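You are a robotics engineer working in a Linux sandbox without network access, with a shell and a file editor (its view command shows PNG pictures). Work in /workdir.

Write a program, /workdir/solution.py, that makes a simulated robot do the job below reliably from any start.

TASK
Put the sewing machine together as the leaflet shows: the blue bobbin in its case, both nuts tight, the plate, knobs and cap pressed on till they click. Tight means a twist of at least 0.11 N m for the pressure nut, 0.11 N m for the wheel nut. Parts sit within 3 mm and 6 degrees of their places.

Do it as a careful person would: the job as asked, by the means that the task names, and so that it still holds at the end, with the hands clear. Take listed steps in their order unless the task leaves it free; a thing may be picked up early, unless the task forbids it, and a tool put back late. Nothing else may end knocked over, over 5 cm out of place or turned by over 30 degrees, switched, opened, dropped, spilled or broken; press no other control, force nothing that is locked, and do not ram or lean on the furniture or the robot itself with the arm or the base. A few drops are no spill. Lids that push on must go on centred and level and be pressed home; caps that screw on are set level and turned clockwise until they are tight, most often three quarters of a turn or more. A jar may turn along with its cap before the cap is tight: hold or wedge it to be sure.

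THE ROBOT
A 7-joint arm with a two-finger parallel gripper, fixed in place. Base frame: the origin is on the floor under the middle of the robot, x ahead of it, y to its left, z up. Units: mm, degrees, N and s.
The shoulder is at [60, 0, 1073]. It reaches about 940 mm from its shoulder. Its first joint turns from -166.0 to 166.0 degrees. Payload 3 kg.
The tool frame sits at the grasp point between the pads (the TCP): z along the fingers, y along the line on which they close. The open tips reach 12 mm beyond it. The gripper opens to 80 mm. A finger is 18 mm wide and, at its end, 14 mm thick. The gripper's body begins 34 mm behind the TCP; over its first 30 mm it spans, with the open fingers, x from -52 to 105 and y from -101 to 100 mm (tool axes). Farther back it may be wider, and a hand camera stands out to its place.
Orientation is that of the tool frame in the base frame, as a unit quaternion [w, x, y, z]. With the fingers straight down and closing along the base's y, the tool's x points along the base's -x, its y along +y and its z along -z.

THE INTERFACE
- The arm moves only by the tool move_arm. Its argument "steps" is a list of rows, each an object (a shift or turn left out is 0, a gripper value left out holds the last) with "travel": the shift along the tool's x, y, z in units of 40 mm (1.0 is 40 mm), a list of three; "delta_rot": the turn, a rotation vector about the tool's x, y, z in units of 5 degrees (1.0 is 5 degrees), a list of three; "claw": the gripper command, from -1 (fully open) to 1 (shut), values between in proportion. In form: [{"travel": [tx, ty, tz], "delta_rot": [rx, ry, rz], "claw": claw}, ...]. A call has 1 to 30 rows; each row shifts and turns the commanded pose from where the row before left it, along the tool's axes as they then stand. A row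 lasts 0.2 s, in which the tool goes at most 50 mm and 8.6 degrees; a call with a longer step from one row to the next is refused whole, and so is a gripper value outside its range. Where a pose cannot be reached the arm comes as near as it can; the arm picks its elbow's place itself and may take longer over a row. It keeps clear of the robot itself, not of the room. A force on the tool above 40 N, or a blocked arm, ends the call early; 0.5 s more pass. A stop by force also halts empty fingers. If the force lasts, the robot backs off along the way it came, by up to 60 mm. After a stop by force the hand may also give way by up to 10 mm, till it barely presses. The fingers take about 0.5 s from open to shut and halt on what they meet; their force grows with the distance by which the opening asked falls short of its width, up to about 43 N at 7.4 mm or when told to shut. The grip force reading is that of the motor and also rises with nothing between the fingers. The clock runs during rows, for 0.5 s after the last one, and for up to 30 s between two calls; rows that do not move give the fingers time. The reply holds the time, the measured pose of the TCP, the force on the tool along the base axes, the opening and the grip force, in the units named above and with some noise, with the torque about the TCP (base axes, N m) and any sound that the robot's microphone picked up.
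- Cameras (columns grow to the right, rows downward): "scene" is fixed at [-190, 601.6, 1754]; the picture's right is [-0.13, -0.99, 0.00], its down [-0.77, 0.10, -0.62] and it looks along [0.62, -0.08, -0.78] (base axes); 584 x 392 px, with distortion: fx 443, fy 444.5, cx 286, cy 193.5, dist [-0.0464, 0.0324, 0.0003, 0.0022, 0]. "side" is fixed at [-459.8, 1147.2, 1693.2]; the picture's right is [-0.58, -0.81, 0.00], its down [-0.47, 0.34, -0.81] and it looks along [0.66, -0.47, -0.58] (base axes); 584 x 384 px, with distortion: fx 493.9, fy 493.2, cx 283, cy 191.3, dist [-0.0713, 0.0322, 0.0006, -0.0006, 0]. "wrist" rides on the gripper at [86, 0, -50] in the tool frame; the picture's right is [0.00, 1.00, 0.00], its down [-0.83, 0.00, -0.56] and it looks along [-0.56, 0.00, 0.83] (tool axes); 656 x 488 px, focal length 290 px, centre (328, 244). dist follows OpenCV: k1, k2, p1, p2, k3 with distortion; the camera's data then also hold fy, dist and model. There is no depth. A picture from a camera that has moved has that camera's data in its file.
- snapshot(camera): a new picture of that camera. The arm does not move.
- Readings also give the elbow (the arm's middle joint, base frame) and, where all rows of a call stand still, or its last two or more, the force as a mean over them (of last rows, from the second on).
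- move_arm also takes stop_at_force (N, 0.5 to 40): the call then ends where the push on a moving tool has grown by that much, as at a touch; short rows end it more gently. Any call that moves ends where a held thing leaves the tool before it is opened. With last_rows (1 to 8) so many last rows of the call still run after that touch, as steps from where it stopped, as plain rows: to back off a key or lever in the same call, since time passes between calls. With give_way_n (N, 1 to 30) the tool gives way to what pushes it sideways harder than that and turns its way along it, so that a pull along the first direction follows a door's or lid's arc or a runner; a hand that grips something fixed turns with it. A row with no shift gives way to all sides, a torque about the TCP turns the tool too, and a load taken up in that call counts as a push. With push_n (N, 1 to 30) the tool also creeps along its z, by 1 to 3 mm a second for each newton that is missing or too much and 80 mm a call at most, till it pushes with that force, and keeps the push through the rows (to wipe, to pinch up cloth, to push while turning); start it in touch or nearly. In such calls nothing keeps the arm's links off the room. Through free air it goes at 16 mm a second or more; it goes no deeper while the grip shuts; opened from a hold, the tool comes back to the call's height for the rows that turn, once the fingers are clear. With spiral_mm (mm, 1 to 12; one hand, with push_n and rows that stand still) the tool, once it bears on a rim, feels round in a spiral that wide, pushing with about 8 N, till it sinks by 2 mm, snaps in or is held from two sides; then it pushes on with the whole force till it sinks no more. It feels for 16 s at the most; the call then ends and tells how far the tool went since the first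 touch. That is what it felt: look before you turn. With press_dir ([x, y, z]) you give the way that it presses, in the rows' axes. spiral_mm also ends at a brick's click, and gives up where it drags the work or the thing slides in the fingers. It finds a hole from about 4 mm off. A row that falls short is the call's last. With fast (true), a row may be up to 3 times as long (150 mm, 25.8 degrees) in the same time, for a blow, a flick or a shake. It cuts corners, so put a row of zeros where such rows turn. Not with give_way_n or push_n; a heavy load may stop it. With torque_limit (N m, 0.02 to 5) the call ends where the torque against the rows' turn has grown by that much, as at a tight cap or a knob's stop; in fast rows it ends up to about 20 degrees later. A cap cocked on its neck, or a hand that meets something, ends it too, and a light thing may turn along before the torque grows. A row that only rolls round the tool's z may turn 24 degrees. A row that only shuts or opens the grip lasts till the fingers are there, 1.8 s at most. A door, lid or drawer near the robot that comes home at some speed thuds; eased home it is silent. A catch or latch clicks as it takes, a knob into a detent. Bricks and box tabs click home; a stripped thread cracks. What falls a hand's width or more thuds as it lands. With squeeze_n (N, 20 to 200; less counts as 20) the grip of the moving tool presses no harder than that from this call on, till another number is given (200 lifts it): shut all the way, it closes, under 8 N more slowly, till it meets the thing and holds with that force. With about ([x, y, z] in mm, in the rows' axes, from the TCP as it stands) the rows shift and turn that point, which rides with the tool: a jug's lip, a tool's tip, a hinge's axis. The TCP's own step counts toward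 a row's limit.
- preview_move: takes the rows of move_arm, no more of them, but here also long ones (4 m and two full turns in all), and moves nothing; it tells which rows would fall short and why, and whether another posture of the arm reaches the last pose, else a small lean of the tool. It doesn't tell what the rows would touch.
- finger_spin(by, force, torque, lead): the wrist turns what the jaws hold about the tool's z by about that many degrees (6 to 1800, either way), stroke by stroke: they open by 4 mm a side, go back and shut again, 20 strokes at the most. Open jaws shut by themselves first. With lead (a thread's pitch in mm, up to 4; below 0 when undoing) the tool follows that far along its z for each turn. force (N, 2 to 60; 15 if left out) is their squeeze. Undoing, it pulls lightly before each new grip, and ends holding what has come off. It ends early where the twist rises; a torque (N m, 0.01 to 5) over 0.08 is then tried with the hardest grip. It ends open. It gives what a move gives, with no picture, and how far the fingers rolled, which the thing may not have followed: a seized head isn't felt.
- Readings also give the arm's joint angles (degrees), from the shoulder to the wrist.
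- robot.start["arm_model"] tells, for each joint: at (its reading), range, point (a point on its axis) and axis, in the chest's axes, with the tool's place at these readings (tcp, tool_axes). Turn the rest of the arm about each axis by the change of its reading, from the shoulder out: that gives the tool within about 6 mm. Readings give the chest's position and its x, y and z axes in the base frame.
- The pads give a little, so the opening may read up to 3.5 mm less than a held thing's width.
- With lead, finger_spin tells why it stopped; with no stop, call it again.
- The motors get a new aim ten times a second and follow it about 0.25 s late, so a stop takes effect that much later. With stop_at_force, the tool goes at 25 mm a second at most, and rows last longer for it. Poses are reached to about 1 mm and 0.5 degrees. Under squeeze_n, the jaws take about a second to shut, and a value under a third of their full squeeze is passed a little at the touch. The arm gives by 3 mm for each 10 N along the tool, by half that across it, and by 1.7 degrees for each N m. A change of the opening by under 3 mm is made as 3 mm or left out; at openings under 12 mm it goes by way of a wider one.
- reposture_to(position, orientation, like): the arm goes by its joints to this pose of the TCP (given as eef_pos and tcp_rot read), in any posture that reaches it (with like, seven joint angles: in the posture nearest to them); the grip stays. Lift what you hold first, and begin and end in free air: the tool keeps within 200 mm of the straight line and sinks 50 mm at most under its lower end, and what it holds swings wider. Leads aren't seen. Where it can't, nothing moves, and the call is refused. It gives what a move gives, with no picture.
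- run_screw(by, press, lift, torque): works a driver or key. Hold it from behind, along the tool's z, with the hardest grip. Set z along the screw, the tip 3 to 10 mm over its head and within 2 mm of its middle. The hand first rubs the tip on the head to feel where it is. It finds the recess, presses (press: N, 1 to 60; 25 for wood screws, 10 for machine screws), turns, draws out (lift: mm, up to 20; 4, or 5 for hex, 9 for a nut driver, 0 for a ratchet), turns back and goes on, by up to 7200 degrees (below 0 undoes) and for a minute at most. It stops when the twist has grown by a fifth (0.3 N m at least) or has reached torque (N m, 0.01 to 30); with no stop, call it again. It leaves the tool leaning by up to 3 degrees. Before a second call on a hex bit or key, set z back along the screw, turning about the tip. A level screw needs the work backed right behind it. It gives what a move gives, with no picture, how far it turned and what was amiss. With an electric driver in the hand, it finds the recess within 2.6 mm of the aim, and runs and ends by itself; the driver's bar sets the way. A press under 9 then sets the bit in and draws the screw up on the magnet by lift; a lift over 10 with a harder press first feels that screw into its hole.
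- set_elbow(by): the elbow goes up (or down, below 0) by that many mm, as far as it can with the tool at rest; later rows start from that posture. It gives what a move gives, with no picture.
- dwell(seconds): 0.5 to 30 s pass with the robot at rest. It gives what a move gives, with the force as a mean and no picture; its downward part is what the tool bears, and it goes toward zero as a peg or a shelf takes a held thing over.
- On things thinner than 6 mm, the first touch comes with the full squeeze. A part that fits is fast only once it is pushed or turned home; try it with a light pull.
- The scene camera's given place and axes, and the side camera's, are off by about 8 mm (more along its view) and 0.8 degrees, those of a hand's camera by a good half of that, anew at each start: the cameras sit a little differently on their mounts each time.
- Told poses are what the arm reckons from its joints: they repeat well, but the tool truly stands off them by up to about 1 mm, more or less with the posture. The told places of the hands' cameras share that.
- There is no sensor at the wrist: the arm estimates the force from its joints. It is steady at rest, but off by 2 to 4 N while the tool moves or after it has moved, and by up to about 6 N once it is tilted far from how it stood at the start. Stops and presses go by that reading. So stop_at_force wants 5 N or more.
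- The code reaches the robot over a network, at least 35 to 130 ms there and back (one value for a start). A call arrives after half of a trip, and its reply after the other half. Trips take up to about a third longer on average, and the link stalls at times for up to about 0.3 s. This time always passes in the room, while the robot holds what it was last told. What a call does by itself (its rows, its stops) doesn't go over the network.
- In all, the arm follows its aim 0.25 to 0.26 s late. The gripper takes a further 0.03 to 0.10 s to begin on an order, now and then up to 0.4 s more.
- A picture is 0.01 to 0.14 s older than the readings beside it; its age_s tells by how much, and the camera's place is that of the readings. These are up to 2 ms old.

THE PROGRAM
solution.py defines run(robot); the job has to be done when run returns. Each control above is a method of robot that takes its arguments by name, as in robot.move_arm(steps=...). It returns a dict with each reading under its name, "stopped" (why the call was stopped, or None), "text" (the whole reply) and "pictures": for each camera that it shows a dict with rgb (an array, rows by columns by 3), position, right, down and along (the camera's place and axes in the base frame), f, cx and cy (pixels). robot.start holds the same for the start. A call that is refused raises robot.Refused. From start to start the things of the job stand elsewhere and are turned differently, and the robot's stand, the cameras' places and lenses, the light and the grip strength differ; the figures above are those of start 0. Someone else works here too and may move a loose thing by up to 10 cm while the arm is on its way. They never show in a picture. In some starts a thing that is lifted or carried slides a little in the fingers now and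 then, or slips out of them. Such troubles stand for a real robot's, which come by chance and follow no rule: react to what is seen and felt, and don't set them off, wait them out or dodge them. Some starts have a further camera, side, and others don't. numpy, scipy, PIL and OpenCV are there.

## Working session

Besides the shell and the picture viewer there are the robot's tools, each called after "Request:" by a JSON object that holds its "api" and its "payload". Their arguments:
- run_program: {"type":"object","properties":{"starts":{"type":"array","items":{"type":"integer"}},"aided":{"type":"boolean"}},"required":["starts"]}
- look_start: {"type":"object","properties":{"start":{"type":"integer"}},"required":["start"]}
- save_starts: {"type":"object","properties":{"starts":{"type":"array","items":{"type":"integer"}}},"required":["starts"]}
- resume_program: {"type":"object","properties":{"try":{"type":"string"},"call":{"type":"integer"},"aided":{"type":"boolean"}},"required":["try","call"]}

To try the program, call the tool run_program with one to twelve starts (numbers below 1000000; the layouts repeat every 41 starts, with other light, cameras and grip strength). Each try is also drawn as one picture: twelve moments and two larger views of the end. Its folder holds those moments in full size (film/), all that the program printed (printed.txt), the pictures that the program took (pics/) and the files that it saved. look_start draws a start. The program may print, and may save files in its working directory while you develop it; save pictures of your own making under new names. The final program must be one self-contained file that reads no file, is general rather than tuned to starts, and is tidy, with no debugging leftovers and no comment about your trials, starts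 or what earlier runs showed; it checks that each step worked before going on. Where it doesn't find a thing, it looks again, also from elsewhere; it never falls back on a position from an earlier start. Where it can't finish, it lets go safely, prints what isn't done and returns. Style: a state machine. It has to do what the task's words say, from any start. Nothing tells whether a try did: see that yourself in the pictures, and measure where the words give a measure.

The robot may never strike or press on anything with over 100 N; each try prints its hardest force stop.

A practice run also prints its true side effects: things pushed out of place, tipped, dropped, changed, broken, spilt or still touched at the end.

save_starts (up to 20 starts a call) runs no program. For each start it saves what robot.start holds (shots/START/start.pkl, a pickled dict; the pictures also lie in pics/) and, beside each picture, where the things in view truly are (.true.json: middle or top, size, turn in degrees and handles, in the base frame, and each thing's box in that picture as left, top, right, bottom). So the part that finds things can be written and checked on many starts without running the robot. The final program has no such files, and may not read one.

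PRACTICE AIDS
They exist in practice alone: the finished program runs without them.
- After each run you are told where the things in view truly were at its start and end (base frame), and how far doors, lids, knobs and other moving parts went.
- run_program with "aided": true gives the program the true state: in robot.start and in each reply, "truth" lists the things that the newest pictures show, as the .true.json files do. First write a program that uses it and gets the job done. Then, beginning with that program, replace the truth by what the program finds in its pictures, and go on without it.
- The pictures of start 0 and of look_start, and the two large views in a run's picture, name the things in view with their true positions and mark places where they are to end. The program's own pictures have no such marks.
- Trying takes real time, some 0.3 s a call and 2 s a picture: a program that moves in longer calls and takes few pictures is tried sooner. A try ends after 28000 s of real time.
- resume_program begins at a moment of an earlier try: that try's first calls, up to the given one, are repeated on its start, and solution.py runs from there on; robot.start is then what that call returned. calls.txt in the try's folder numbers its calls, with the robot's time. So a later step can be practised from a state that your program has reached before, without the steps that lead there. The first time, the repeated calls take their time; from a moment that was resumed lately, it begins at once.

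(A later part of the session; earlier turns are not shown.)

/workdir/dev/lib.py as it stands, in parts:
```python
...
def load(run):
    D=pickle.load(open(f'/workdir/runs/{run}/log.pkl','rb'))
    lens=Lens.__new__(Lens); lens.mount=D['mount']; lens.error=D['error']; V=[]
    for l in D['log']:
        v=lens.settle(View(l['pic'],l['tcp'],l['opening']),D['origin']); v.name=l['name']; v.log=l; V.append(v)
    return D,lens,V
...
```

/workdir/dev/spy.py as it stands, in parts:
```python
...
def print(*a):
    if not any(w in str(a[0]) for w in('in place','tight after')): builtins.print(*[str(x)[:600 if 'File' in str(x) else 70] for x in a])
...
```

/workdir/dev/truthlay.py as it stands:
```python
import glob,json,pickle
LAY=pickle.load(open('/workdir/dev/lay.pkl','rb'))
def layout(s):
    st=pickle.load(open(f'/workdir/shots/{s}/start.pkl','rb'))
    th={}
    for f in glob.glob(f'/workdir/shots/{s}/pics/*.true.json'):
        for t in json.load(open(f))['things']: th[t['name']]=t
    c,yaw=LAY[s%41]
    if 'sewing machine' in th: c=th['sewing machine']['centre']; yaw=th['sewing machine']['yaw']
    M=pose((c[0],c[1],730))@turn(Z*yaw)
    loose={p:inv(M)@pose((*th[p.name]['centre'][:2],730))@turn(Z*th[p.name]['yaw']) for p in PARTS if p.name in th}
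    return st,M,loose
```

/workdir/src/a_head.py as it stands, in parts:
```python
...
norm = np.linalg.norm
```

```bash
cd /workdir; cat src/e_view.py src/f_machine.py
```

```text
# ---------------------------------------------------------------- pictures

def told_pose(picture):
    return pose(picture["position"], square(np.column_stack([picture[k] for k in ("right", "down", "along")])))


class View:
    """A picture, and the pose of the camera that took it."""

    def __init__(self, picture, tcp=None, opening=80.0):
        self.rgb = picture["rgb"].astype(np.float32)
        self.focal = np.array([picture["f"], picture.get("fy", picture["f"])])
        self.centre = np.array([picture["cx"], picture["cy"]], float)
        self.bend = np.array(picture.get("dist", np.zeros(5)), float)
        self.told = self.pose = told_pose(picture)
        self.tcp = tcp
        self.opening = opening
        self.tool = None

    @property
    def eye(self):
        return self.pose[:3, 3]

    def project(self, points):
        local = (np.asarray(points, float) - self.eye) @ self.pose[:3, :3]
        flat = local[..., :2] / np.maximum(local[..., 2:], 1e-3)
        if self.bend.any():
            square_radius = np.minimum((flat ** 2).sum(-1, keepdims=True), 1)
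            flat = flat * (1 + square_radius * (self.bend[0] + square_radius * self.bend[1]))
        return np.clip(flat * self.focal + self.centre, -1e4, 1e4)

    def on_level(self, pixel, z):
        """Where the ray through a pixel meets the level z, or None."""
        flat = (np.asarray(pixel) - self.centre) / self.focal
        ray = self.pose[:3, :3] @ (*flat / (1 + self.bend[0] * flat @ flat), 1)
        reach = (z - self.eye[2]) / ray[2]
        return self.eye + ray * reach if 0 < reach < 2500 else None

    def shows(self, points, margin=2):
        pixels = self.project(points)
        return ((pixels > margin) & (pixels < np.array(self.rgb.shape[1::-1]) - 1 - margin)).all(-1)

    def sees(self, points, solids=()):
        """Whether the points are in the picture, and hidden neither by the fingers nor by the solids."""
        seen = self.shows(points)
        for solid in (*solids, *finger_solids(self.tool, self.opening)):
            seen &= ~solid.hides(self.eye, points)
        return seen

    @cached_property
    def slopes(self):
        """The colour gradients' products xx, xy and yy at each pixel."""
        soft = cv2.GaussianBlur(np.sqrt(self.rgb + 8) * 22, (0, 0), 0.6)
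        dx, dy = (cv2.Scharr(soft, cv2.CV_32F, *order, scale=1 / 32) for order in ((1, 0), (0, 1)))
        return np.dstack([(dx * dx).sum(2), (dx * dy).sum(2), (dy * dy).sum(2)])

    def read(self, points, image=None):
        """The colours, or the values of a map of the picture, that are seen at the points."""
        return sample(self.rgb if image is None else image, self.project(points))


def finger_solids(tool, opening):
    spans = ((9.5, 7.5, 2, 11), (11, 13, -15, 8), (12, 22, -31, 10))
    return [Solid(tool @ pose((0, side * (opening / 2 + thick - 0.5), z)), (wide, thick, long))
            for side in (-1, 1) for wide, thick, z, long in spans]


def sample(image, pixels):
    flat = pixels.reshape(-1, 2).astype(np.float32)
    rows = np.vstack([flat, np.zeros((256 - len(flat) % 256, 2), np.float32)]).reshape(-1, 256, 2)
    values = cv2.remap(image, rows, None, cv2.INTER_LINEAR).reshape((-1,) + image.shape[2:])
    return values[:len(flat)].reshape(pixels.shape[:-1] + image.shape[2:])


def level_grid(x0, x1, y0, y1, z, step):
    x, y = np.meshgrid(np.arange(x0, x1 + step / 2, step), np.arange(y0, y1 + step / 2, step))
    return np.stack([x, y, np.full(x.shape, float(z))], -1)


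def summit(before, at, after):
    """Where a parabola through three values has its top, from the middle one."""
    return (before - after) / (2 * np.minimum(before - 2 * at + after, -1e-9))


class Lens:
    """How the wrist camera sits on the hand; `error` is what has been found to differ from the told values."""

    def __init__(self, picture, tool):
        self.mount = inv(tool) @ told_pose(picture)
        self.error = np.zeros(9)

    def in_tool(self, error=None):
        error = self.error if error is None else error
        return self.mount @ pose(error[:3]) @ turn(error[3:6])

    def settle(self, view, origin, error=None):
        """Give a view its pose, and that of the tool, in the frame `origin`."""
        error = self.error if error is None else error
        axes = turn(error[6:])[:3, :3] @ view.told[:3, :3] @ self.mount[:3, :3].T
        view.tool = inv(origin) @ pose(view.tcp, axes)
        view.pose = view.tool @ self.in_tool(error)
        return view

    def tool_for(self, eye, target, up):
        """The tool pose from which the camera looks at a target."""
        ahead = unit(np.subtract(target, eye))
        return aimed(eye, ahead, np.cross(ahead, up)) @ inv(self.in_tool())


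# ---------------------------------------------------------------- finding the machine

TABLE_HEIGHT = 730.0
FELT = np.array([24, 0, 227.7])
DIAMONDS = lattice(-107.4 + 15.2 * np.arange(19), (-67, 67), (55.2,))
PAD_CORNERS = lattice((9,), (-49.2, 49.2), (9.45,))
GOLD_SPOTS = lattice(np.linspace(-100, 165, 12), (-70, 70), (55,))
BLACK_SPOTS = np.vstack([lattice(np.linspace(-175, 175, 9), (-45, 45), (55,)),
                         lattice((-80, -10, 50, 90, 140), (0,), (195,)), lattice((-180, -135), (-75, 75), (55,))])
WOOD_SPOTS = np.vstack([lattice(np.linspace(-190, 190, 10), (-96, 96), (27,)),
                        lattice((-201, 201), (-70, -25, 25, 70), (27,))])
TABLE_SPOTS = np.vstack([lattice(np.linspace(-200, 200, 9), (-125, 125), (0,)),
                         lattice((-230, 230), (-80, -25, 25, 80), (0,))])


def felt_places(view, z):
    """The red patches of about the size of the felt under the reel pin."""
    r, g, b = np.moveaxis(cv2.GaussianBlur(view.rgb, (0, 0), 0.8), 2, 0)
    red = (r - g > 0.13 * r + 6) & (b > 0.8 * g) & (r > b + 8)
    count, _, stats, middles = cv2.connectedComponentsWithStats(red.astype(np.uint8))
    for k in range(1, count):
        place = view.on_level(middles[k], z)
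        if place is not None and stats[k, 4] >= 6:
            if 12 < max(stats[k, 2:4]) * norm(place - view.eye) / view.focal[0] < 60:
                yield place


def spot_machine(view, shoulder):
    """How well a view (in the base frame) shows the machine with its front to the robot, and its rough pose."""
    r, g, b = np.moveaxis(cv2.GaussianBlur(view.rgb, (0, 0), 1), 2, 0)
    light = (r + g + b) / 3 + 12
    looks = ((GOLD_SPOTS, ((r + g) / 2 - b) / light * 4 * (r > 0.98 * g)),
             (BLACK_SPOTS, (105 - light) / 35 * (np.abs(g - r) < 14)),
             (WOOD_SPOTS, (r - g) / light * 7), (TABLE_SPOTS, (g - r) / light * 9 * (light > 60)))
    looks = [(spots, np.clip(image, 0, 1)) for spots, image in looks]
    turns = np.array([turn(Z * yaw) @ pose(-FELT) for yaw in range(-180, 180, 2)])
    best = 0.0, None
    for felt in felt_places(view, TABLE_HEIGHT + FELT[2]):
        frames = pose(felt) @ turns
        score = (((shoulder - frames[:, :3, 3]) * frames[:, :3, 1]).sum(1) < -250).astype(float)
        for spots, image in looks:
            points = spots @ frames[:, :3, :3].transpose(0, 2, 1) + frames[:, None, :3, 3]
            score *= (view.read(points, image).mean(1) + 0.03) ** 0.25
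        if score.max() > best[0]:
            best = score.max(), frames[score.argmax()]
    return best


def diamonds_in(view, lost):
    """Which gold diamonds a view shows, and at which pixels, if the machine is lost "far", "near" or not at all."""
    grid = level_grid(-160, 220, -120, 120, 55.2, 0.5)
    stamp = level_grid(-7, 7, -6, 6, 0, 0.5)
    stamp = cv2.GaussianBlur((np.abs(stamp) @ (1 / 5.5, 1 / 4, 0) < 1).astype(np.float32), (0, 0), 1.6)
    match = cv2.matchTemplate(view.read(grid, view.rgb[..., 0] - view.rgb[..., 2]), stamp, cv2.TM_CCOEFF_NORMED)
    corner = grid[12, 14]
    cells = (DIAMONDS - corner)[:, :2] * 2
    if lost:
        felts = [place for place in felt_places(view, FELT[2]) if norm(place - FELT) < 35]
        felt = min(felts, key=lambda place: norm(place - FELT), default=FELT) if lost == "far" else FELT
        turned = np.array([carry(turn(Z * yaw), DIAMONDS - FELT) + felt for yaw in np.arange(-5, 5.1, 0.25)])
        shifts = lattice(np.arange(-6, 6.1), np.arange(-10, 10.1), (0,))
        guesses = ((turned[:, None] + shifts[None, :, None] - corner)[..., :2] * 2).reshape(-1, len(DIAMONDS), 2)
        cells = guesses[(sample(np.maximum(match, 0), guesses) ** 3).sum(1).argmax()]
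    found, places = [], []
    for k, (i, j) in enumerate(np.round(cells).astype(int)):
        patch = match[max(j - 6, 0):j + 7, max(i - 6, 0):i + 7]
        if patch.shape != (13, 13):
            continue
        v, u = np.unravel_index(patch.argmax(), patch.shape)
        if patch[v, u] > 0.8 and 0 < u < 12 and 0 < v < 12:
            cell = i + u - 6 + summit(*patch[v, u - 1:u + 2]), j + v - 6 + summit(*patch[v - 1:v + 2, u]), 0
            place = corner + np.array(cell) / 2
            if view.shows(place + lattice((-7, 7), (-6, 6), (0,))).all():
                found.append(k)
                places.append(place)
    return np.array(found, int), view.project(np.reshape(places, (-1, 3)))


def pad_corners_in(views):
    """The pixels at which the views show the outer corners of the open fingers' dark pads."""
    run = np.arange(-5, 5.01, 0.1)
    corners = []
    for corner in PAD_CORNERS:
        outward = Y * np.sign(corner[1])
        for way, aside, offsets in ((outward, Z, np.arange(-11, -4.0)), (Z, outward, np.arange(-6, -2.0))):
            points = corner + run[:, None] * way + offsets[:, None, None] * aside
            light = np.median([view.read(carry(view.tool, points)) for view in views], 0).mean((0, 2))
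            rise = np.gradient(light)
            weight = np.maximum(rise - rise.max() / 2, 0)
            corner = corner + way * (weight @ run) / (weight.sum() + 1e-9)
        corners.append(corner)
    return views[0].project(carry(views[0].tool, corners))


def calibrate(views, lens, origin):
    """Fit the camera's mount, and the machine's pose that it gives, to the diamonds and the open fingers."""
    def moved(x):
        return origin @ pose(x[9:12]) @ turn(Z * x[12])

    def misfit(x):
        misses = [lens.settle(view, moved(x), x[:9]).project(DIAMONDS[which]) - pixels for view, which, pixels in seen]
        if corners is not None:
            misses += 10 * [seen[0][0].project(carry(seen[0][0].tool, PAD_CORNERS)) - corners]
        return np.concatenate([np.concatenate(misses).ravel(), x[:9] / np.repeat((5, 0.5, 0.1), 3) * 0.6])

    x = np.concatenate([lens.error, np.zeros(4)])
    for lost in ("far", None):
        seen = [(view, *diamonds_in(lens.settle(view, moved(x), x[:9]), lost)) for view in views]
        seen = [sight for sight in seen if len(sight[1]) >= 5]
        if len(seen) <= len(views) // 2:
            raise Trouble("the pattern on the machine's bed is not seen")
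        corners = None if lost or len(seen) < 3 else pad_corners_in(views)
        fit = least_squares(misfit, x, loss="soft_l1", f_scale=0.3)
        x = fit.x
    if np.quantile(np.abs(fit.fun[:-9]), 0.8) > 0.7:
        raise Trouble("the pictures of the machine do not agree")
    lens.error = x[:9]
    for view in views:
        lens.settle(view, moved(x))
    return moved(x)


def machine_in(view):
    """The machine's pose by one view, in the frame in which it was last at the origin; None if it is not there."""
    which, pixels = diamonds_in(view, lost="near")
    if len(which) < 10:
        return None

    def frame(x):
        return pose((x[0], x[1], 0)) @ turn(Z * x[2])

    fit = least_squares(lambda x: (view.project(carry(frame(x), DIAMONDS[which])) - pixels).ravel(), np.zeros(3),
                        loss="soft_l1", f_scale=0.3)
    return frame(fit.x) if np.quantile(np.abs(fit.fun), 0.8) < 0.7 else None
```

```bash
cd /workdir; cat src/g_outline.py src/h_finder.py
```

```text
# ---------------------------------------------------------------- fitting a part's outline

# Circles as radius, height and the side from which they are seen; then the flank's radius and heights.
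RINGS = {
    "bobbin case": ([(17.2, 15.7, "all"), (12.8, 16, "all"), (17.4, 1.5, "near")], (17.5, 2, 15)),
    "wound bobbin": ([(10.5, 11.4, "all"), (3, 11.5, "all"), (9.8, 0.8, "near")], (9.8, 1, 8)),
    "presser spring": ([(6.4, 19.2, "far"), (6.4, 0.8, "near")], (6.4, 1, 19)),
    "pressure nut": ([(11.4, 13.1, "far"), (10.6, 14, "near"), (3.3, 13.3, "all"), (11.4, 1, "near")], (11.4, 1, 13)),
    "stitch knob": ([(18.8, 20.2, "all"), (17.2, 22, "all")], (18.8, 1, 20)),
    "tension knob": ([(13.8, 18.2, "all"), (12.2, 20, "all")], (13.8, 1, 18)),
    "hand wheel": ([(43, 14, "all"), (16.2, 35.5, "all"), (6.3, 35.5, "all")], (16.2, 16, 35)),
    "wheel nut": ([(15.8, 15.2, "all"), (14, 17, "all")], (15.8, 1, 15)),
    "empty bobbin": ([(10.5, 11.4, "all"), (3, 11.5, "all"), (10.5, 0.3, "near")], None),
    "thread reel": ([(15.5, 43.8, "all"), (3.3, 44, "all"), (14.4, 2, "near")], (14.4, 3, 38)),
    "reel cap": ([(12.9, 13.2, "all"), (11.2, 15, "all"), (12.9, 0.5, "near")], (12.9, 1, 13)),
}
# The circles of those parts whose underside looks different, with heights as when upside down.
UNDERSIDES = {
    "bobbin case": [(17.4, 16, "all"), (17.4, 0.5, "near")],
    "pressure nut": [(11.4, 14, "all"), (3.3, 14, "all"), (11.4, 1, "near")],
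    "stitch knob": [(18.8, 22, "all"), (4.3, 22, "all"), (18.8, 2, "near")],
    "tension knob": [(13.8, 20, "all"), (4.3, 20, "all"), (13.8, 2, "near")],
    "hand wheel": [(52, 33, "all"), (43, 34, "all"), (6.3, 36, "all")],
    "wheel nut": [(15.8, 17, "all"), (6.3, 17, "all"), (15.8, 2, "near")],
    "reel cap": [(12.9, 15, "all"), (3.3, 15, "all"), (12.9, 2, "near")],
}


def outline(part, eye):
    """Points on the edges that an eye sees of a part, and the edges' directions, all in the part's frame."""
    if part is PLATE:
        t = np.linspace(-0.85, 0.85, 14)
        runs = [(lattice(30 * t, (-28, 28), (2.5,)), X), (lattice((-30, 30), 28 * t, (2.5,)), Y),
                (lattice((-4.5, 4.5), 13 * t[::2], (16,)), Y), (lattice(4.5 * t[::4], (-13, 13), (16,)), X)]
    else:
        rings, flank = RINGS[part.name]
        if eye[2] < part.height / 2:
            rings = [(radius, part.height - z, side) for radius, z, side in UNDERSIDES.get(part.name, rings)]
        runs = []
        for radius, z, side in rings:
            angle = np.linspace(0, 2 * np.pi, int(20 + 2.5 * radius), endpoint=False)
            out = np.column_stack([np.cos(angle), np.sin(angle), 0 * angle])
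            facing = out @ eye - radius
            out = out[{"all": np.full(len(out), True), "near": facing > 10, "far": facing < 20}[side]]
            runs.append((out * radius + Z * z, np.cross(Z, out)))
        away = norm(eye[:2])
        if flank and away > 2.5 * flank[0]:
            for side in (-1, 1):
                out = carry(turn(Z * side * np.degrees(np.arccos(flank[0] / away))), eye * (1, 1, 0)) / away
                runs.append((out * flank[0] + lattice((0,), (0,), np.arange(flank[1], flank[2], 2.0)), Z))
    return np.vstack([points for points, _ in runs]), np.vstack([points * 0 + along for points, along in runs])


def edge_scores(view, points, directions, frames):
    """For each frame, how well edges in the picture run along the outline, from 0 to 1."""
    axes, places = frames[:, :3, :3].transpose(0, 2, 1), frames[:, None, :3, 3]
    pixels = view.project(points @ axes + places)
    tx, ty = np.moveaxis(unit(view.project((points + directions * 0.2) @ axes + places) - pixels + 1e-9), -1, 0)
    xx, xy, yy = np.moveaxis(sample(view.slopes, pixels), -1, 0)
    along = tx * tx * xx + 2 * tx * ty * xy + ty * ty * yy
    across = np.sqrt(np.maximum(xx + yy - 3 * along, 0))
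    return (across / (across + 14)).mean(1)


def fit_outline(views, part, T, freedom, solids=(), step=1.0):
    """The pose near T at which a part's outline fits the views best, and how well: NaN if it is hidden.

    `freedom` tells how far to search along and about the part's x, y and z.
    """
    def changed(changes):
        frames = np.tile(np.eye(4), (len(changes), 1, 1))
        frames[:, :3, 3] = changes[:, :3] + part.middle
        frames[:, :3, :3] = Rotation.from_rotvec(changes[:, 3:], degrees=True).as_matrix()
        return T @ frames @ pose(-part.middle)

    freedom = np.array(freedom, float)
    steps = np.where(freedom > 0, step * np.repeat((1, 50 / max(part.radius, 14)), 3), 0)
    spans = [np.arange(-(far // by), far // by + 1) * by if by else (0.0,) for far, by in zip(freedom, steps)]
    best, found, score = np.zeros(6), T, np.nan
    for _ in range(4):
        changes = best + lattice(*spans)
        frames = changed(changes)
        scores, weight = np.zeros(len(frames)), 0
        for view in views:
            points, directions = outline(part, carry(inv(found), view.eye))
            seen = view.sees(carry(found, points), solids)
            if seen.sum() >= 12:
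                chunks = np.array_split(frames, len(frames) // 2000 + 1)
                scores += seen.sum() * np.concatenate([edge_scores(view, points[seen], directions[seen], c) for c in chunks])
                weight += seen.sum()
        if not weight:
            break
        best, found, score = changes[scores.argmax()], frames[scores.argmax()], scores.max() / weight
        steps = steps / 2.5
        spans = [np.arange(-2, 3) * by if by else (0.0,) for by in steps]
    return found, score


def level_freedom(part, T, reach, spin=8):
    """The freedom of a part that rests at T to slide on what it rests on."""
    if slant_of(T) == 90:
        return 0, reach, reach, spin, 0, 0
    return reach, reach, 0, 0, 0, spin * (part is PLATE)


# ---------------------------------------------------------------- finding the loose parts

# Radius and height at which the top is read; the top's and the flank's redness, blueness and
# lightness, as logarithms against those of the table.
COLOURS = {
    "bobbin case": (15, 16, (0.12, 0.10, -0.62), (0.00, 0.01, -1.28)),
    "wound bobbin": (6.5, 11.5, (0.15, 0.08, 0.05), (-0.15, 0.38, -1.30)),
    "cover plate": (21, 3, (0.14, 0.09, 0.03), None),
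    "presser spring": (5.5, 19, (0.08, 0.07, -0.35), (0.04, 0.05, -0.75)),
    "pressure nut": (7, 14, (0.36, -0.75, -0.04), (0.19, -0.72, -0.80)),
    "stitch knob": (12, 22, (0.21, -0.02, 0.26), (0.13, -0.08, -0.43)),
    "tension knob": (9, 20, (0.90, 0.07, -0.73), (0.62, -0.03, -1.33)),
    "hand wheel": (30, 12, (0.17, 0.09, -1.38), None),
    "wheel nut": (10, 17, (0.15, 0.06, -0.12), (0.01, 0.00, -0.35)),
    "empty bobbin": (6.5, 11.5, (0.14, 0.09, 0.05), (0.11, 0.08, -0.37)),
    "thread reel": (9.5, 44, (0.19, 0.05, 0.33), (-0.28, 0.57, -0.98)),
    "reel cap": (8, 15, (0.18, 0.06, 0.28), (0.12, 0.02, -0.29)),
}
CIRCLE = np.array([carry(turn(Z * angle), X) for angle in range(0, 360, 15)])
SCREENS = MACHINE + [LEAFLET_BOARD]


def tones(rgb):
    r, g, b = np.moveaxis(np.log(rgb + 10), -1, 0)
    return np.stack([r - g, b - g, g], -1)


def open_ground(points, level):
    """Whether the points lie over those parts of the table, or of the bed, on which loose things can rest."""
    return supports(points, level, 3) & np.all([solid.distance(points) > 5 for solid in SCREENS if solid.top > level + 1], 0)


@lru_cache(maxsize=32)
def against_ground(view, level=0):
    """The picture's tones less those of the table or the bed in it, or None if it does not show that."""
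    points = level_grid(-570, 570, TABLE_FRONT, -TABLE_FRONT, level + 1, 12).reshape(-1, 3)
    points = points[open_ground(points, level) & view.sees(points, SCREENS)]
    image = tones(cv2.GaussianBlur(view.rgb, (0, 0), 0.7))
    return image - np.median(view.read(points, image), 0) if len(points) > 20 else None


def oddness(views, points, screens, level=0):
    """How unlike the ground the points look in the view where they do least: about 1 on a thing, NaN if unseen."""
    least = np.full(len(points), np.nan)
    for view in views:
        if against_ground(view, level) is not None:
            asked = np.flatnonzero(view.shows(points) & ~(least < 0.5))
            seen = asked[view.sees(points[asked], screens)]
            odd = norm(view.read(points[seen], against_ground(view, level)) / (0.09, 0.09, 0.7), axis=-1)
            least[seen] = np.fmin(least[seen], odd)
    return least


def blobs(views, screens, level=0):
    """The middle and the radius of each thing that the views show on the table or on the bed."""
    points = level_grid(-570, 570, TABLE_FRONT, -TABLE_FRONT, level + 6, 2)
    ground = open_ground(points, level)
    odd = np.zeros(ground.shape, np.float32)
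    odd[ground] = np.nan_to_num(oddness(views, points[ground], screens, level))
    found = cv2.GaussianBlur(np.minimum(odd, 1.5), (0, 0), 1) > 0.75
    depth = cv2.GaussianBlur(cv2.distanceTransform(found.astype(np.uint8), cv2.DIST_L2, 5), (0, 0), 0.6) * 2
    things = []
    while depth.max() > 2.2 and len(things) < 30:
        cell = np.unravel_index(depth.argmax(), depth.shape)
        things.append((points[cell] - Z * 6, depth[cell]))
        depth[norm(points - points[cell], axis=-1) < 1.4 * depth[cell] + 9] = 0
    return things


def could_be(part, radius):
    """Whether a blob of this radius can be the part."""
    return 0.45 * min(part.radius, part.height) - 2 < radius < 1.3 * part.radius + 8


def colour_misfit(views, part, T, screens):
    """How unlike the part the colours at this pose are; up to about 1 for the part itself."""
    radius, height, top, flank = COLOURS[part.name]
    readings = [], []
    for view in views:
        near = CIRCLE[CIRCLE @ unit(carry(inv(T), view.eye)) > 0.3]
        rings = CIRCLE * radius + Z * height, near * part.radius * 0.93 + Z * part.height * 0.4
        for reading, ring in zip(readings, rings):
            points = carry(T, ring)
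            points = points[view.sees(points, screens)]
            if against_ground(view) is not None and len(points) > 3:
                reading.append(np.median(view.read(points, against_ground(view)), 0))
    misses = [(np.median(reading, 0) - wanted) / (np.abs(wanted) * (0.3, 0.3, 0) + (0.07, 0.07, 0.5))
              for reading, wanted in zip(readings, (top, flank)) if reading and wanted]
    return float(np.mean(norm(misses, axis=1))) if misses else 9.0


def seeing(views, place, screens):
    """The three views that show a place from nearest."""
    views = [view for view in views if view.sees(place[None] + Z * 8, screens)[0]]
    return sorted(views, key=lambda view: norm(view.eye - place))[:3]


def find_parts(views, parts, screens):
    """The poses of those of the parts that the views show standing on the table."""
    things = blobs(views, screens)
    poses, scores = {}, np.zeros((len(things), len(parts)))
    for (i, (place, radius)), (k, part) in product(enumerate(things), enumerate(parts)):
        if could_be(part, radius):
            near, reach = seeing(views, place, screens), 6 + part.height / 4 + part.radius / 6
            poses[i, k], score = fit_outline(near, part, pose(place), level_freedom(part, np.eye(4), reach, 90), screens, 1.5)
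            scores[i, k] = np.nan_to_num(score) / (1 + (colour_misfit(near, part, poses[i, k], screens) / 2) ** 2)
    pairs = zip(*linear_sum_assignment(scores ** 2, maximize=True))
    return {parts[k]: poses[i, k] for i, k in pairs if scores[i, k] > 0.3}


def stances(views, part, place, screens):
    """How well a part fits the views near a place, and its pose, in each of the ways that it can rest; the best first."""
    ways = [resting(part, 0)]
    if part not in REVERSIBLE:
        ways.append(resting(part, 180))
    if part is not PLATE:
        ways += [turn(Z * yaw) @ resting(part, 90) for yaw in range(0, 180 if part in REVERSIBLE else 360, 15)]
    fits = []
    for way in ways:
        freedom = level_freedom(part, way, 8 + part.height / 4 + part.radius / 6, 90 if part is PLATE else 6)
        T, score = fit_outline(views, part, pose(place) @ way, freedom, screens, 1.5)
        fits.append((np.nan_to_num(score), T))
    return sorted(fits, key=lambda fit: -fit[0])
```

```bash
cd /workdir; cat src/i_plan.py; cat dev/r1.py; cat dev/lib.py; cat dev/sp.sh
```

```text
# ---------------------------------------------------------------- planning grips

HOVER = 55.0        # over a grip on the table
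STANDOFF = 40.0     # from where a part meets the machine
SLACK = 14.0        # by which the fingers open wider than a part
CAMERA = np.array([86.0, 0, -50])
STROKES = (45, 30, 20)  # to either side, of a leaning hand that turns a nut
YAWS = np.arange(0, 360, 15)
FINE_YAWS = np.arange(0, 360, 5)
PLAIN_PINCHES = lattice((0, 15, 30, 45, 55), (0,), (0,), (0,), (16,))
TIGHT_PINCHES = lattice((0, 12, 15, 18, 21, 25, 30, 35, 40, 48), (0, 3, -3, 6, -6), (0, 13, -13, 25, -25), (0, -4), (10, 4))
# The hand's lean as it takes a fallen part, and how far it swings before setting it down.
RIGHTING = ((-30, 80), (50, -80), (-22, 74), (42, -74))
SHIFTING = ((0, 0), (25, 0), (-20, 0), (45, 0))


@dataclass
class Way:
    """Tool poses to go through; the arm travels to the first one in the posture `joints`."""
    cost: float
    track: np.ndarray
    joints: np.ndarray


@dataclass
class Grip:
    way: Way
    hold: np.ndarray    # the part in the tool's frame
    width: float
    opening: float
    slant: float = None  # at which the part is to be set down, if it cannot be mounted from this grip


def is_axial(hold):
    """Whether a part is held along the tool's z."""
    return hold[2, 2] < -0.99


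def on_its_axis(part, T):
    """Whether a part at T is on its post or over its seat."""
    local = inv(part.seat) @ T
    return norm(local[:2, 3]) < 4 and local[2, 2] > 0.95


class Planner:
    """Knows where the parts are, and finds ways for the arm among them."""

    def __init__(self, arm):
        self.arm = arm
        self.loose = {}
        self.mounted = []

    def solids(self, but=None, margin=0):
        poses = {**self.loose, **{part: part.seat for part in self.mounted}}
        return [solid for part, T in poses.items() if part is not but for solid in solids_of(part, T, margin)]

    def obstacles(self, but=None):
        return MACHINE + ROOM + self.solids(but)

    def best_way(self, tracks, balls, obstacles, least=2.5, extra=0.0):
        """The easiest of the tracks (tracks x poses) on which the balls keep `least` from the obstacles, or None."""
        tracks, room = np.array(tracks), np.full(len(tracks), np.inf)
        free = np.flatnonzero(self.arm.kinematics.within_reach(tracks).all(1))
        for tools in tracks.swapaxes(0, 1)[::-1]:
            if len(free):
                room[free] = np.min([room[free], tool_gap(tools[free], balls, obstacles), tool_gap(tools[free], HAND, [TABLE])], 0)
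                free = free[room[free] > least]
        if not len(free):
            return None
        index, q, cost = self.arm.kinematics.follow(tracks[free], obstacles + [TABLE])
        if not len(index):
            return None
        index = free[index]
        cost = cost + (np.maximum(15 - room[index], 0) / 6) ** 2 + np.broadcast_to(extra, len(tracks))[index]
        cost += (np.abs(q - self.arm.joints) * (1, 1, 1, 1, 0.6, 0.6, 0.3)).max(1) / 150
        return Way(cost.min(), tracks[index[cost.argmin()]], q[cost.argmin()])

    def table_way(self, T, hold, opening, yaws, obstacles):
        """Down to a part that rests at T, or is to rest there, with a view of it if that can be had."""
        goals = T @ np.array([turn(Z * yaw) for yaw in yaws]) @ inv(hold)
        tracks = np.array([pose(Z * height) for height in (HOVER, 25, 0)]) @ goals[:, None]
        eyes = tracks[..., :3, :3] @ CAMERA + tracks[..., :3, 3]
        hidden = np.any([solid.hides(T[:3, 3] + Z * 6, eyes) for solid in obstacles], 0)
        balls = np.vstack([HAND, fingers(opening) - (0, 0, 2, 0)])
        return self.best_way(tracks, balls, obstacles, extra=hidden @ (2.0, 0, 1.0))

    def seat_way(self, part, hold):
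        """Along a part's axis to its seat; best with no weight pulling it round between the pads."""
        stations = [(part.entry + STANDOFF, 0), (part.entry, 0), (part.rest if part.fixing == "drop" else 0, 0)]
        strokes = (0,)
        if part.fixing == "screw" and not is_axial(hold):
            strokes = STROKES
            stations += [(0, share) for share in (-0.5, -1, -0.5, 0, 0.5, 1)]
        yaws = (180,) if part in (CASE, BLUE_BOBBIN, PLATE) else YAWS
        tracks = np.array([[part.seat @ pose(Z * height) @ turn(Z * (yaw + share * stroke)) @ inv(hold)
                            for height, share in stations] for stroke in strokes for yaw in yaws])
        pull = (tracks[:, 0] @ hold)[:, 2, 0] ** 2 * (12 if part is WHEEL else 0.5)
        return self.best_way(tracks, HAND, self.obstacles(part), extra=np.repeat(np.arange(len(strokes)) * 1.5, len(yaws)) + pull)

    def direct_grip(self, part, T, obstacles):
        """The best grip from which a part that stands at T can be mounted, or None."""
        best, least = None, np.inf
        for rank, lean in enumerate(part.leans):
            hold = inv(grip_pose(part, lean))
            mount = rank < least and self.seat_way(part, hold)
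            way = mount and self.table_way(T, hold, part.width + SLACK, (0, 180) if part is PLATE else YAWS, obstacles)
            if way and way.cost + mount.cost + rank < least:
                best, least = Grip(way, hold, part.width, part.width + SLACK), way.cost + mount.cost + rank
        return best

    def odd_grip(self, part, T, obstacles):
        """A grip by which a part that stands at T can at least be taken to a handier place, or None."""
        takes = [(part.width, 0)] + [(HANDLE_THICKNESS, 90)] * (part is PLATE)
        best, least = None, np.inf
        for pinches, yaws, slack in ((PLAIN_PINCHES, YAWS, SLACK), (TIGHT_PINCHES, FINE_YAWS, 8)):
            for (lean, tilt, aside, ahead, depth), (width, across) in product(pinches, takes):
                opening = width + slack + 2 * abs(aside)
                rank = lean / 30 + abs(tilt) / 10 + abs(aside) / 25 + abs(ahead) / 8 + 4 / depth
                poses = rank < least and opening <= 80 and pinch(part, width, opening, lean, tilt, aside, ahead, depth)
                if poses:
                    grip, squared = turn(Z * across) @ poses
                    way = self.table_way(T, inv(grip), opening, (0, 180) if part is PLATE else yaws, obstacles)
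                    if way and way.cost + rank < least:
                        best, least = Grip(way, inv(squared), width, opening, slant=0), way.cost + rank
            if least < 7:
                break
        return best

    def fallen_grip(self, part, T, obstacles, moves):
        """A grip on a part that lies on its side or upside down, for one of the moves, or None."""
        if part in (PLATE, WHEEL) and slant_of(T) == 180:
            return None
        best, least = None, np.inf
        place = T @ inv(resting(part, slant_of(T)))
        for rank, (lean, swing) in enumerate(moves):
            for side in (np.sign(swing),) if swing else (1, -1):
                slant = side * slant_of(T)
                grip = turning_grip(part, slant + lean, (slant, slant - swing))
                yaws = YAWS if abs(slant) == 180 else (90 - 90 * side,)
                way = self.table_way(place, inv(resting(part, slant) @ grip), part.width + SLACK, yaws, obstacles)
                if way and way.cost + rank < least:
                    best, least = Grip(way, inv(grip), part.width, part.width + SLACK, slant - swing), way.cost + rank
        return best

    def seat_grip(self, part, T):
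        """A grip on a part that is on its post but not yet fast, or None."""
        height = (inv(part.seat) @ T)[2, 3]
        for lean in part.leans if part.fixing != "drop" or height > part.rest - 1 else ():
            hold = inv(grip_pose(part, lean))
            way = self.seat_way(part, hold)
            if way:
                way.track = np.array([pose(part.seat[:3, 2] * (height + more - part.entry)) @ way.track[1]
                                      for more in (part.entry + STANDOFF - height, 20, 0)])
                return Grip(way, hold, part.width, part.width + 8)
        return None

    def best_grip(self, part, T, obstacles):
        """A grip that gets a part at T mounted, or a quarter turn nearer to upright."""
        return self.fallen_grip(part, T, obstacles, RIGHTING) if slant_of(T) else self.direct_grip(part, T, obstacles)

    def any_grip(self, part, T, obstacles):
        """A grip by which a part at T can at least be moved."""
        return self.fallen_grip(part, T, obstacles, SHIFTING) if slant_of(T) else self.odd_grip(part, T, obstacles)

    def shut_in_by_wheel(self):
        """The loose parts that will be hard to get at once the wheel is on."""
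        wheel = solids_of(WHEEL, WHEEL.seat) + solids_of(WHEEL_NUT, WHEEL_NUT.seat)
        return [part for part, T in self.loose.items() if part is not WHEEL and norm(T[:2, 3] - WHEEL.seat[:2, 3]) < 260
                and not self.best_grip(part, T, MACHINE + ROOM + wheel)]

    def handy_place(self, part, grip):
        """A way to set a held part down where it is easy to take, and the pose in which it will rest."""
        obstacles = self.obstacles(part)
        later = obstacles + solids_of(WHEEL, WHEEL.seat) * (PARTS.index(part) > PARTS.index(WHEEL))
        slant = grip.slant or 0
        hold, settled = grip.hold @ inv(resting(part, slant)), resting(part, abs(90 * round(slant / 90)))
        spots = lattice(np.arange(-420, 421, 20), np.arange(TABLE_FRONT + 45 + part.radius, 1, 15), (10,))
        room = np.min([solid.distance(spots) for solid in obstacles], 0) - part.radius
        away = norm((spots - self.arm.kinematics.shoulder)[:, :2], axis=1)
        score = np.where(room > 20, np.minimum(room, 70) - np.abs(away - 520) / 6, -np.inf)
        turns = [YAWS]
        if part is PLATE or slant_of(settled) == 90:
            turns = [(yaw, yaw + 180) for yaw in (90, 60, 120, 30, 150, 0)]
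        for _ in range(20):
            if np.isfinite(score.max()):
                spot = spots[score.argmax()] * (1, 1, 0)
                score[norm(spots - spot, axis=1) < 55] = -np.inf
                for yaws in turns:
                    way = self.table_way(pose(spot), hold, grip.width + SLACK, yaws, obstacles)
                    if way:
                        T = way.track[-1] @ hold @ turn(Z * 180 * (slant < 0)) @ settled
                        if self.best_grip(part, T, later):
                            return way, T
        raise Trouble("there is no free place to set it down")
exec(open('/workdir/dev/lib.py').read())
class R:
    def __init__(s,st): s.start=st
for s in map(int,sys.argv[1:]):
    st,M,loose=layout(s); A=Arm(R(st)); A.work_in(M); P=Planner(A); P.loose=dict(loose); K=A.kinematics; out=f'{s:2d}'
    A.reading=dict(st)
    for p in PARTS:
        g=P.direct_grip(p,P.loose[p],P.obstacles(p)); del P.loose[p]
        if g:
            A.reading['joint angles']=g.way.joints; A.reading['grip_width']=p.width
            A.load=np.array([[*carry(g.hold,p.middle),np.hypot(p.radius,p.height/2)]]); A.lever=g.hold[:3,0]*(p is WHEEL)
            w=P.seat_way(p,g.hold); t=time.time()
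            try: r=[g.way.joints]+A.route(w.joints,P.obstacles()+[TABLE])
            except Trouble: out+=' NOROUTE'; P.mounted.append(p); continue
            t=time.time()-t
            q=np.vstack([np.linspace(a,b,20) for a,b in zip(r,r[1:])]); T=K.forward(q)
            legs=sum(int(np.ceil(np.abs((b-a)/(40,30,40,40,60,60,150)).max())) for a,b in zip(r,r[1:]))
            out+=f' {legs}{"v" if len(r)>2 else ""}:{T[:,2,3].max()-max(T[0,2,3],T[-1,2,3]):.0f}'+(f' Y{T[:,1,3].min():.0f}' if T[:,1,3].min()<-250 else '')+(f' t{t:.1f}' if t>0.8 else '')+(f' g{np.abs(T[:,2,:3]@A.lever).max():.2f}' if p is WHEEL else '')
            A.reading['joint angles']=w.joints
        P.mounted.append(p)
    print(out,flush=True)
import glob as _g, sys, pickle, json, time
for _f in sorted(_g.glob('/workdir/src/[a-y]_*.py')): exec(compile(open(_f).read(),_f,'exec'))
sys.path.insert(0,'/workdir/dev'); from mont import mont
exec(open('/workdir/dev/truthlay.py').read())
np.set_printoptions(suppress=True,precision=2,linewidth=200)
def load(run):
    D=pickle.load(open(f'/workdir/runs/{run}/log.pkl','rb'))
    lens=Lens.__new__(Lens); lens.mount=D['mount']; lens.error=D['error']; V=[]
    for l in D['log']:
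        v=lens.settle(View(l['pic'],l['tcp'],l['opening']),D['origin']); v.name=l['name']; v.log=l; V.append(v)
    return D,lens,V
BY={p.name:p for p in PARTS}
def u8(x): return np.clip(x,0,255).astype(np.uint8)
def crop(v,P,half,size=300):
    c=v.project(P); r=half*290/norm(P-v.eye); g=np.linspace(-r,r,size); gx,gy=np.meshgrid(g,g)
    im=u8(cv2.remap(v.rgb,(gx+c[0]).astype(np.float32),(gy+c[1]).astype(np.float32),cv2.INTER_CUBIC))
    return im,(lambda uv:(uv-c+r)*(size-1)/(2*r))
def show(v,p,T,solids=(),size=300,zoom=1.4):
    im,f=crop(v,carry(T,Z*p.height/2),max(p.radius,p.height/2)*zoom+3,size)
    pts,_=outline(p,carry(inv(T),v.eye)); W=carry(T,pts); W=W[v.sees(W,solids)]
    for u in f(v.project(W)): cv2.circle(im,(int(round(u[0])),int(round(u[1]))),1,(255,0,255),-1)
    return im
def truth_of(D,first=True):
    th={}
    for l in D['log']:
        if first and l['name']!='survey': continue
        for t in l.get('truth') or []: th[t['name']]=t
    out={}
    for p in PARTS:
        if p.name in th:
            t=th[p.name]; T=inv(D['origin'])@pose(t['centre'])@turn(Z*t['yaw']); T[2,3]=0; out[p]=T
    return out
#!/bin/sh
# notable lines of the spy logs
for d in "$@"; do echo "== $d"; grep -v "choose\|^#[0-9]* \(grasp\|insert\|press\|verify\|spin\|survey\|back_off\|set_down\)\|^   hold\|press move_arm snap\|finger_spin" $d/spy.txt | sed 's/; the commanded pose.*{/ {/; s/; the commanded pose.*one//; s/np.float64//; s/array//' | cut -c1-170 | head -${N:-25}; done
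```

```bash
cd /workdir; cat dev/truthlay.py; cat dev/p10.py; cat dev/t7.py; ls start0/pics shots | head -60; ls runs
```

```text
import glob,json,pickle
LAY=pickle.load(open('/workdir/dev/lay.pkl','rb'))
def layout(s):
    st=pickle.load(open(f'/workdir/shots/{s}/start.pkl','rb'))
    th={}
    for f in glob.glob(f'/workdir/shots/{s}/pics/*.true.json'):
        for t in json.load(open(f))['things']: th[t['name']]=t
    c,yaw=LAY[s%41]
    if 'sewing machine' in th: c=th['sewing machine']['centre']; yaw=th['sewing machine']['yaw']
    M=pose((c[0],c[1],730))@turn(Z*yaw)
    loose={p:inv(M)@pose((*th[p.name]['centre'][:2],730))@turn(Z*th[p.name]['yaw']) for p in PARTS if p.name in th}
    return st,M,loose


np.set_printoptions(suppress=True,precision=1,linewidth=200)
import pickle
def run(robot):
    job=Job(robot); job.find_machine(); job.survey(); arm=job.arm; plan=job.plan; out=[]; pics=[]
    def truth(part):
        arm.send([{}]); d=robot.snapshot(camera='wrist')
        pics.append(dict(name=part.name,pic=d['pictures']['wrist'],tcp=np.array(arm.reading['eef_pos']),opening=arm.opening,truth=d['truth']))
        for t in d['truth']:
            if t['name']==part.name: return carry(inv(arm.origin),t['centre']),t['tilt']
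        return None,None
    for part in [PARTS[k] for k in (1,3,4,6,8,9,10,11,5,0,2,7)]:
        if part not in plan.loose: continue
        job.part=part; n=0
        try:
            job.grip=plan.direct_grip(part,plan.loose[part],plan.obstacles(part))
            if not job.grip: continue
            job.approach()
            top,above,goal=job.grip.way.track
            arm.glide(above,goal,pace=10)
            for n in range(14):
                arm.shut(); t0=arm.reading['time']
                if arm.opening<5: break
                s=arm.glide(pose(Z*15)@goal,pace=5) or arm.glide(top,pace=10) or arm.glide(pose(Z*230)@goal,pace=15) or arm.glide(top,pace=20)
                if s:
                    h=arm.tool[2,3]-goal[2,3]; t=arm.reading['time']-t0; arm.open_to(80)
                    c,tilt=truth(part)
                    p=goal[:3,3]*(1,1,0); toward=unit((arm.kinematics.shoulder-p)*(1,1,0))
                    job.look(p+toward*90+Z*330,p,-toward); c,tilt=truth(part)
                    print(part.name,'cycle',n,'slip h %.0f t %.1f'%(h,t),s[:20],'->',None if c is None else (c-p).round(),tilt)
                    break
                arm.glide(pose(Z*10)@goal,pace=10); job.feel(pose(Z*-1)@goal); arm.open_to(part.width+10); arm.glide(goal,pace=3)
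            else:
                arm.glide(top,pace=10)
            out.append(n+1)
            if arm.tool[2,3]<top[2,3]-5: arm.open_to(part.width+10); arm.glide(top,pace=10)
        except (Trouble,robot.Refused) as e: print(part.name,e)
    print(out)
    pickle.dump(dict(log=pics,origin=arm.origin,error=job.lens.error,mount=job.lens.mount),open('log.pkl','wb'))
exec(open('/workdir/dev/lib.py').read())
class R:
    def __init__(s,st): s.start=st
rng=[int(a) for a in sys.argv[1:]]
for s in rng:
    st,M,loose=layout(s); A=Arm(R(st)); A.work_in(M); P=Planner(A); P.loose=dict(loose); out=f'{s:2d}'; t=time.time()
    def stage(p):
        g=P.any_grip(p,P.loose[p],P.obstacles(p)); o=''
        if not g: return f' [{p.name}: NO GRIP]'
        G=g.way.track[-1]; o+=f' [{p.name} w{g.width:.0f}/{g.opening:.0f} z{G[2,3]:.0f} lean{np.degrees(np.arccos(-G[2,2])):.0f} tilt{np.degrees(np.arcsin(G[2,1])):.0f} c{g.way.cost:.1f}'
        try: w,T=P.handy_place(p,g)
        except Trouble: return o+' NO PLACE]'
        P.loose[p]=T; return o+f' ->{P.loose[p][:2,3].round()}]'
    for p in PARTS:
        if p is WHEEL:
            for q in P.shut_in_by_wheel(): out+=' early'+stage(q)
        if p in P.loose:
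            g=P.direct_grip(p,P.loose[p],P.obstacles(p))
            if not g: out+=stage(p); g=P.direct_grip(p,P.loose[p],P.obstacles(p))
            if g:
                out+=f' {np.degrees(np.arccos(-g.hold[2,2])):.0f}:{g.way.cost:.0f}'
                if p is WHEEL: w=P.seat_way(p,g.hold); out+=f'(g{(w.track[0]@g.hold)[2,0]:.1f} c{w.cost:.0f})'
            del P.loose[p]
        P.mounted.append(p)
    print(out,f't{time.time()-t:.0f}',flush=True)
shots:
0
1
10
11
12
13
14
15
16
17
18
19
2
20
21
22
23
24
25
26
27
28
29
3
30
31
32
33
34
35
36
37
38
39
4
40
41
42
43
5
6
7
8
9

start0/pics:
000_scene.json
000_scene.png
000_side.json
000_side.png
000_wrist.json
000_wrist.png
004_start9
005_start24
006_start24
007_start24
008_start24
009_start24
010_start0
010_start10
010_start24
011_start24
012_start29
013_start29
014_start29
015_start29
016_start0
016_start12
016_start17
016_start23
016_start25
016_start27
016_start3
016_start39
016_start4
016_start40
016_start5
016_start9
017_start12
017_start24
018_start12
018_start24
018_start29
018_start3
019_start12
020_start12
020_start24
020_start29
020_start3
021_start24
022_start0
022_start10
022_start23
022_start27
022_start40
022_start5
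022_start7
022_start9
023_start24
023_start7
024_start4
```

View /workdir/start0/pics/000_scene.png

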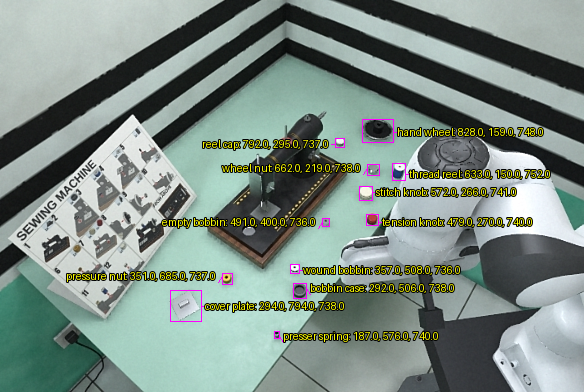

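```bash
cd /workdir; cat > /tmp/tm.py <<'E'
import pickle,glob,numpy as np
np.set_printoptions(suppress=True,precision=2,linewidth=200)
rows=[];ref=0
for f in glob.glob('runs/022_*/log.pkl'):
    tr=pickle.load(open(f,'rb'))['trace']
    for a,b in zip(tr,tr[1:]):
        if b[3]=='reposture_to' and a[3]=='reposture_to':
            d=np.abs(np.subtract(b[6]['joint angles'],a[6]['joint angles'])); rows.append([b[6]['time']-a[6]['time'],*d,np.linalg.norm(np.subtract(b[6]['eef_pos'],a[6]['eef_pos'])), np.abs(np.subtract(b[6]['joint angles'],b[4]['like'])).max()])
R=np.array(rows); print(len(R))
i=np.argsort(R[:,0]); print(R[i[::len(R)//28]])
print(np.quantile(R[:,-1],[.5,.9,.99,1]))
E
python3 /tmp/tm.py; grep -h REFUSED runs/02[02]*/spy.txt | cut -c1-330 | head
```

```text
801
[[  0.9    0.9    6.6    3.5    0.6    2.4    2.6    8.4   73.49   1.49]
 [  1.1    0.3    2.6    1.4    7.5   12.7    2.     8.7  102.4    0.82]
 [  1.2    4.5   15.5    0.3    6.6    5.3   14.     0.7  180.82   1.85]
 [  1.3    0.3    9.3    5.8    7.6   10.7   23.3   23.2  112.35   0.86]
 [  1.4    1.9   12.3    0.2   10.6   29.9    0.8   23.7   76.84   4.01]
 [  1.5   15.6   13.1    9.1   18.3   13.7    2.6   32.5  219.95   2.55]
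 [  1.5   11.1    8.1    6.8   24.9    8.2   21.2   19.6   99.14   1.9 ]
 [  1.6    5.3    6.4    1.3   18.8   32.3    8.7   28.1   53.99   0.68]
 [  1.7    1.2   12.5    1.7    8.3   41.4    5.1   35.7   67.22   2.25]
 [  1.7    3.9   15.5    2.8   16.7   40.6    2.2   36.7  137.77   0.51]
 [  1.8    1.2    0.3    1.4   31.    43.3   19.8   10.   357.94   4.22]
 [  1.8   17.2    5.1    0.8   20.7    3.8   23.9   35.4  200.58   1.7 ]
 [  1.8    0.5    0.1    3.2   22.7   40.4    5.5   36.7  220.6    8.32]
 [  1.8    1.3   13.     1.7    8.6   41.5    4.1   37.4   80.29   3.22]
 [  1.8   24.9   13.    21.4   19.9   42.9   25.5   14.   109.73   2.68]
 [  1.9    0.5   13.9    2.3   19.3   47.    11.3    8.6   68.27   1.14]
 [  1.9    1.9   13.2    1.9   15.7   41.2    0.6   35.7   71.96   3.99]
 [  2.     5.2   17.6    4.8    2.8   39.8   10.4   48.7  175.48   4.98]
 [  2.     2.9    6.7    0.5    5.3   55.8    2.3   22.6   71.11   0.65]
 [  2.     3.8   16.4    2.2   27.2   52.5   14.6   24.5   59.87   1.37]
 [  2.1    1.3    1.3    3.4   12.7   21.3    1.4   22.6  142.39   5.5 ]
 [  2.1    1.3    6.     2.1   16.3   57.3    7.6   28.3   97.9    2.37]
 [  2.1    5.3    0.3    0.8    0.7   55.6    0.6   14.2   64.02   5.9 ]
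 [  2.2   12.4   15.5    8.7   21.4   58.4   23.     5.1  126.27   0.8 ]
 [  2.2    3.8    6.2    0.7   16.4   58.2    8.3   27.6   23.03   1.42]
 [  2.4    0.4    2.     5.2    3.4    1.1    3.9   32.5   79.28   2.86]
 [  2.5   22.4    6.4    2.4    7.1   17.6    5.3   74.4  262.22   1.18]
 [  2.8    2.6    1.8    0.5    5.7   54.5   15.3   83.    48.45   0.53]
 [  3.5    7.3    8.9   25.9   14.3    3.7   19.   112.4  170.9    0.46]]
[ 1.53  4.73 10.11 13.69]
   REFUSED reposture_to approach it found no way there; nothing moved [ -15.6   19.4   17.2   91.7  -91.6   22.5 -133.4] [ -45.   46.   34.   55.  -66.   17. -197.]
```

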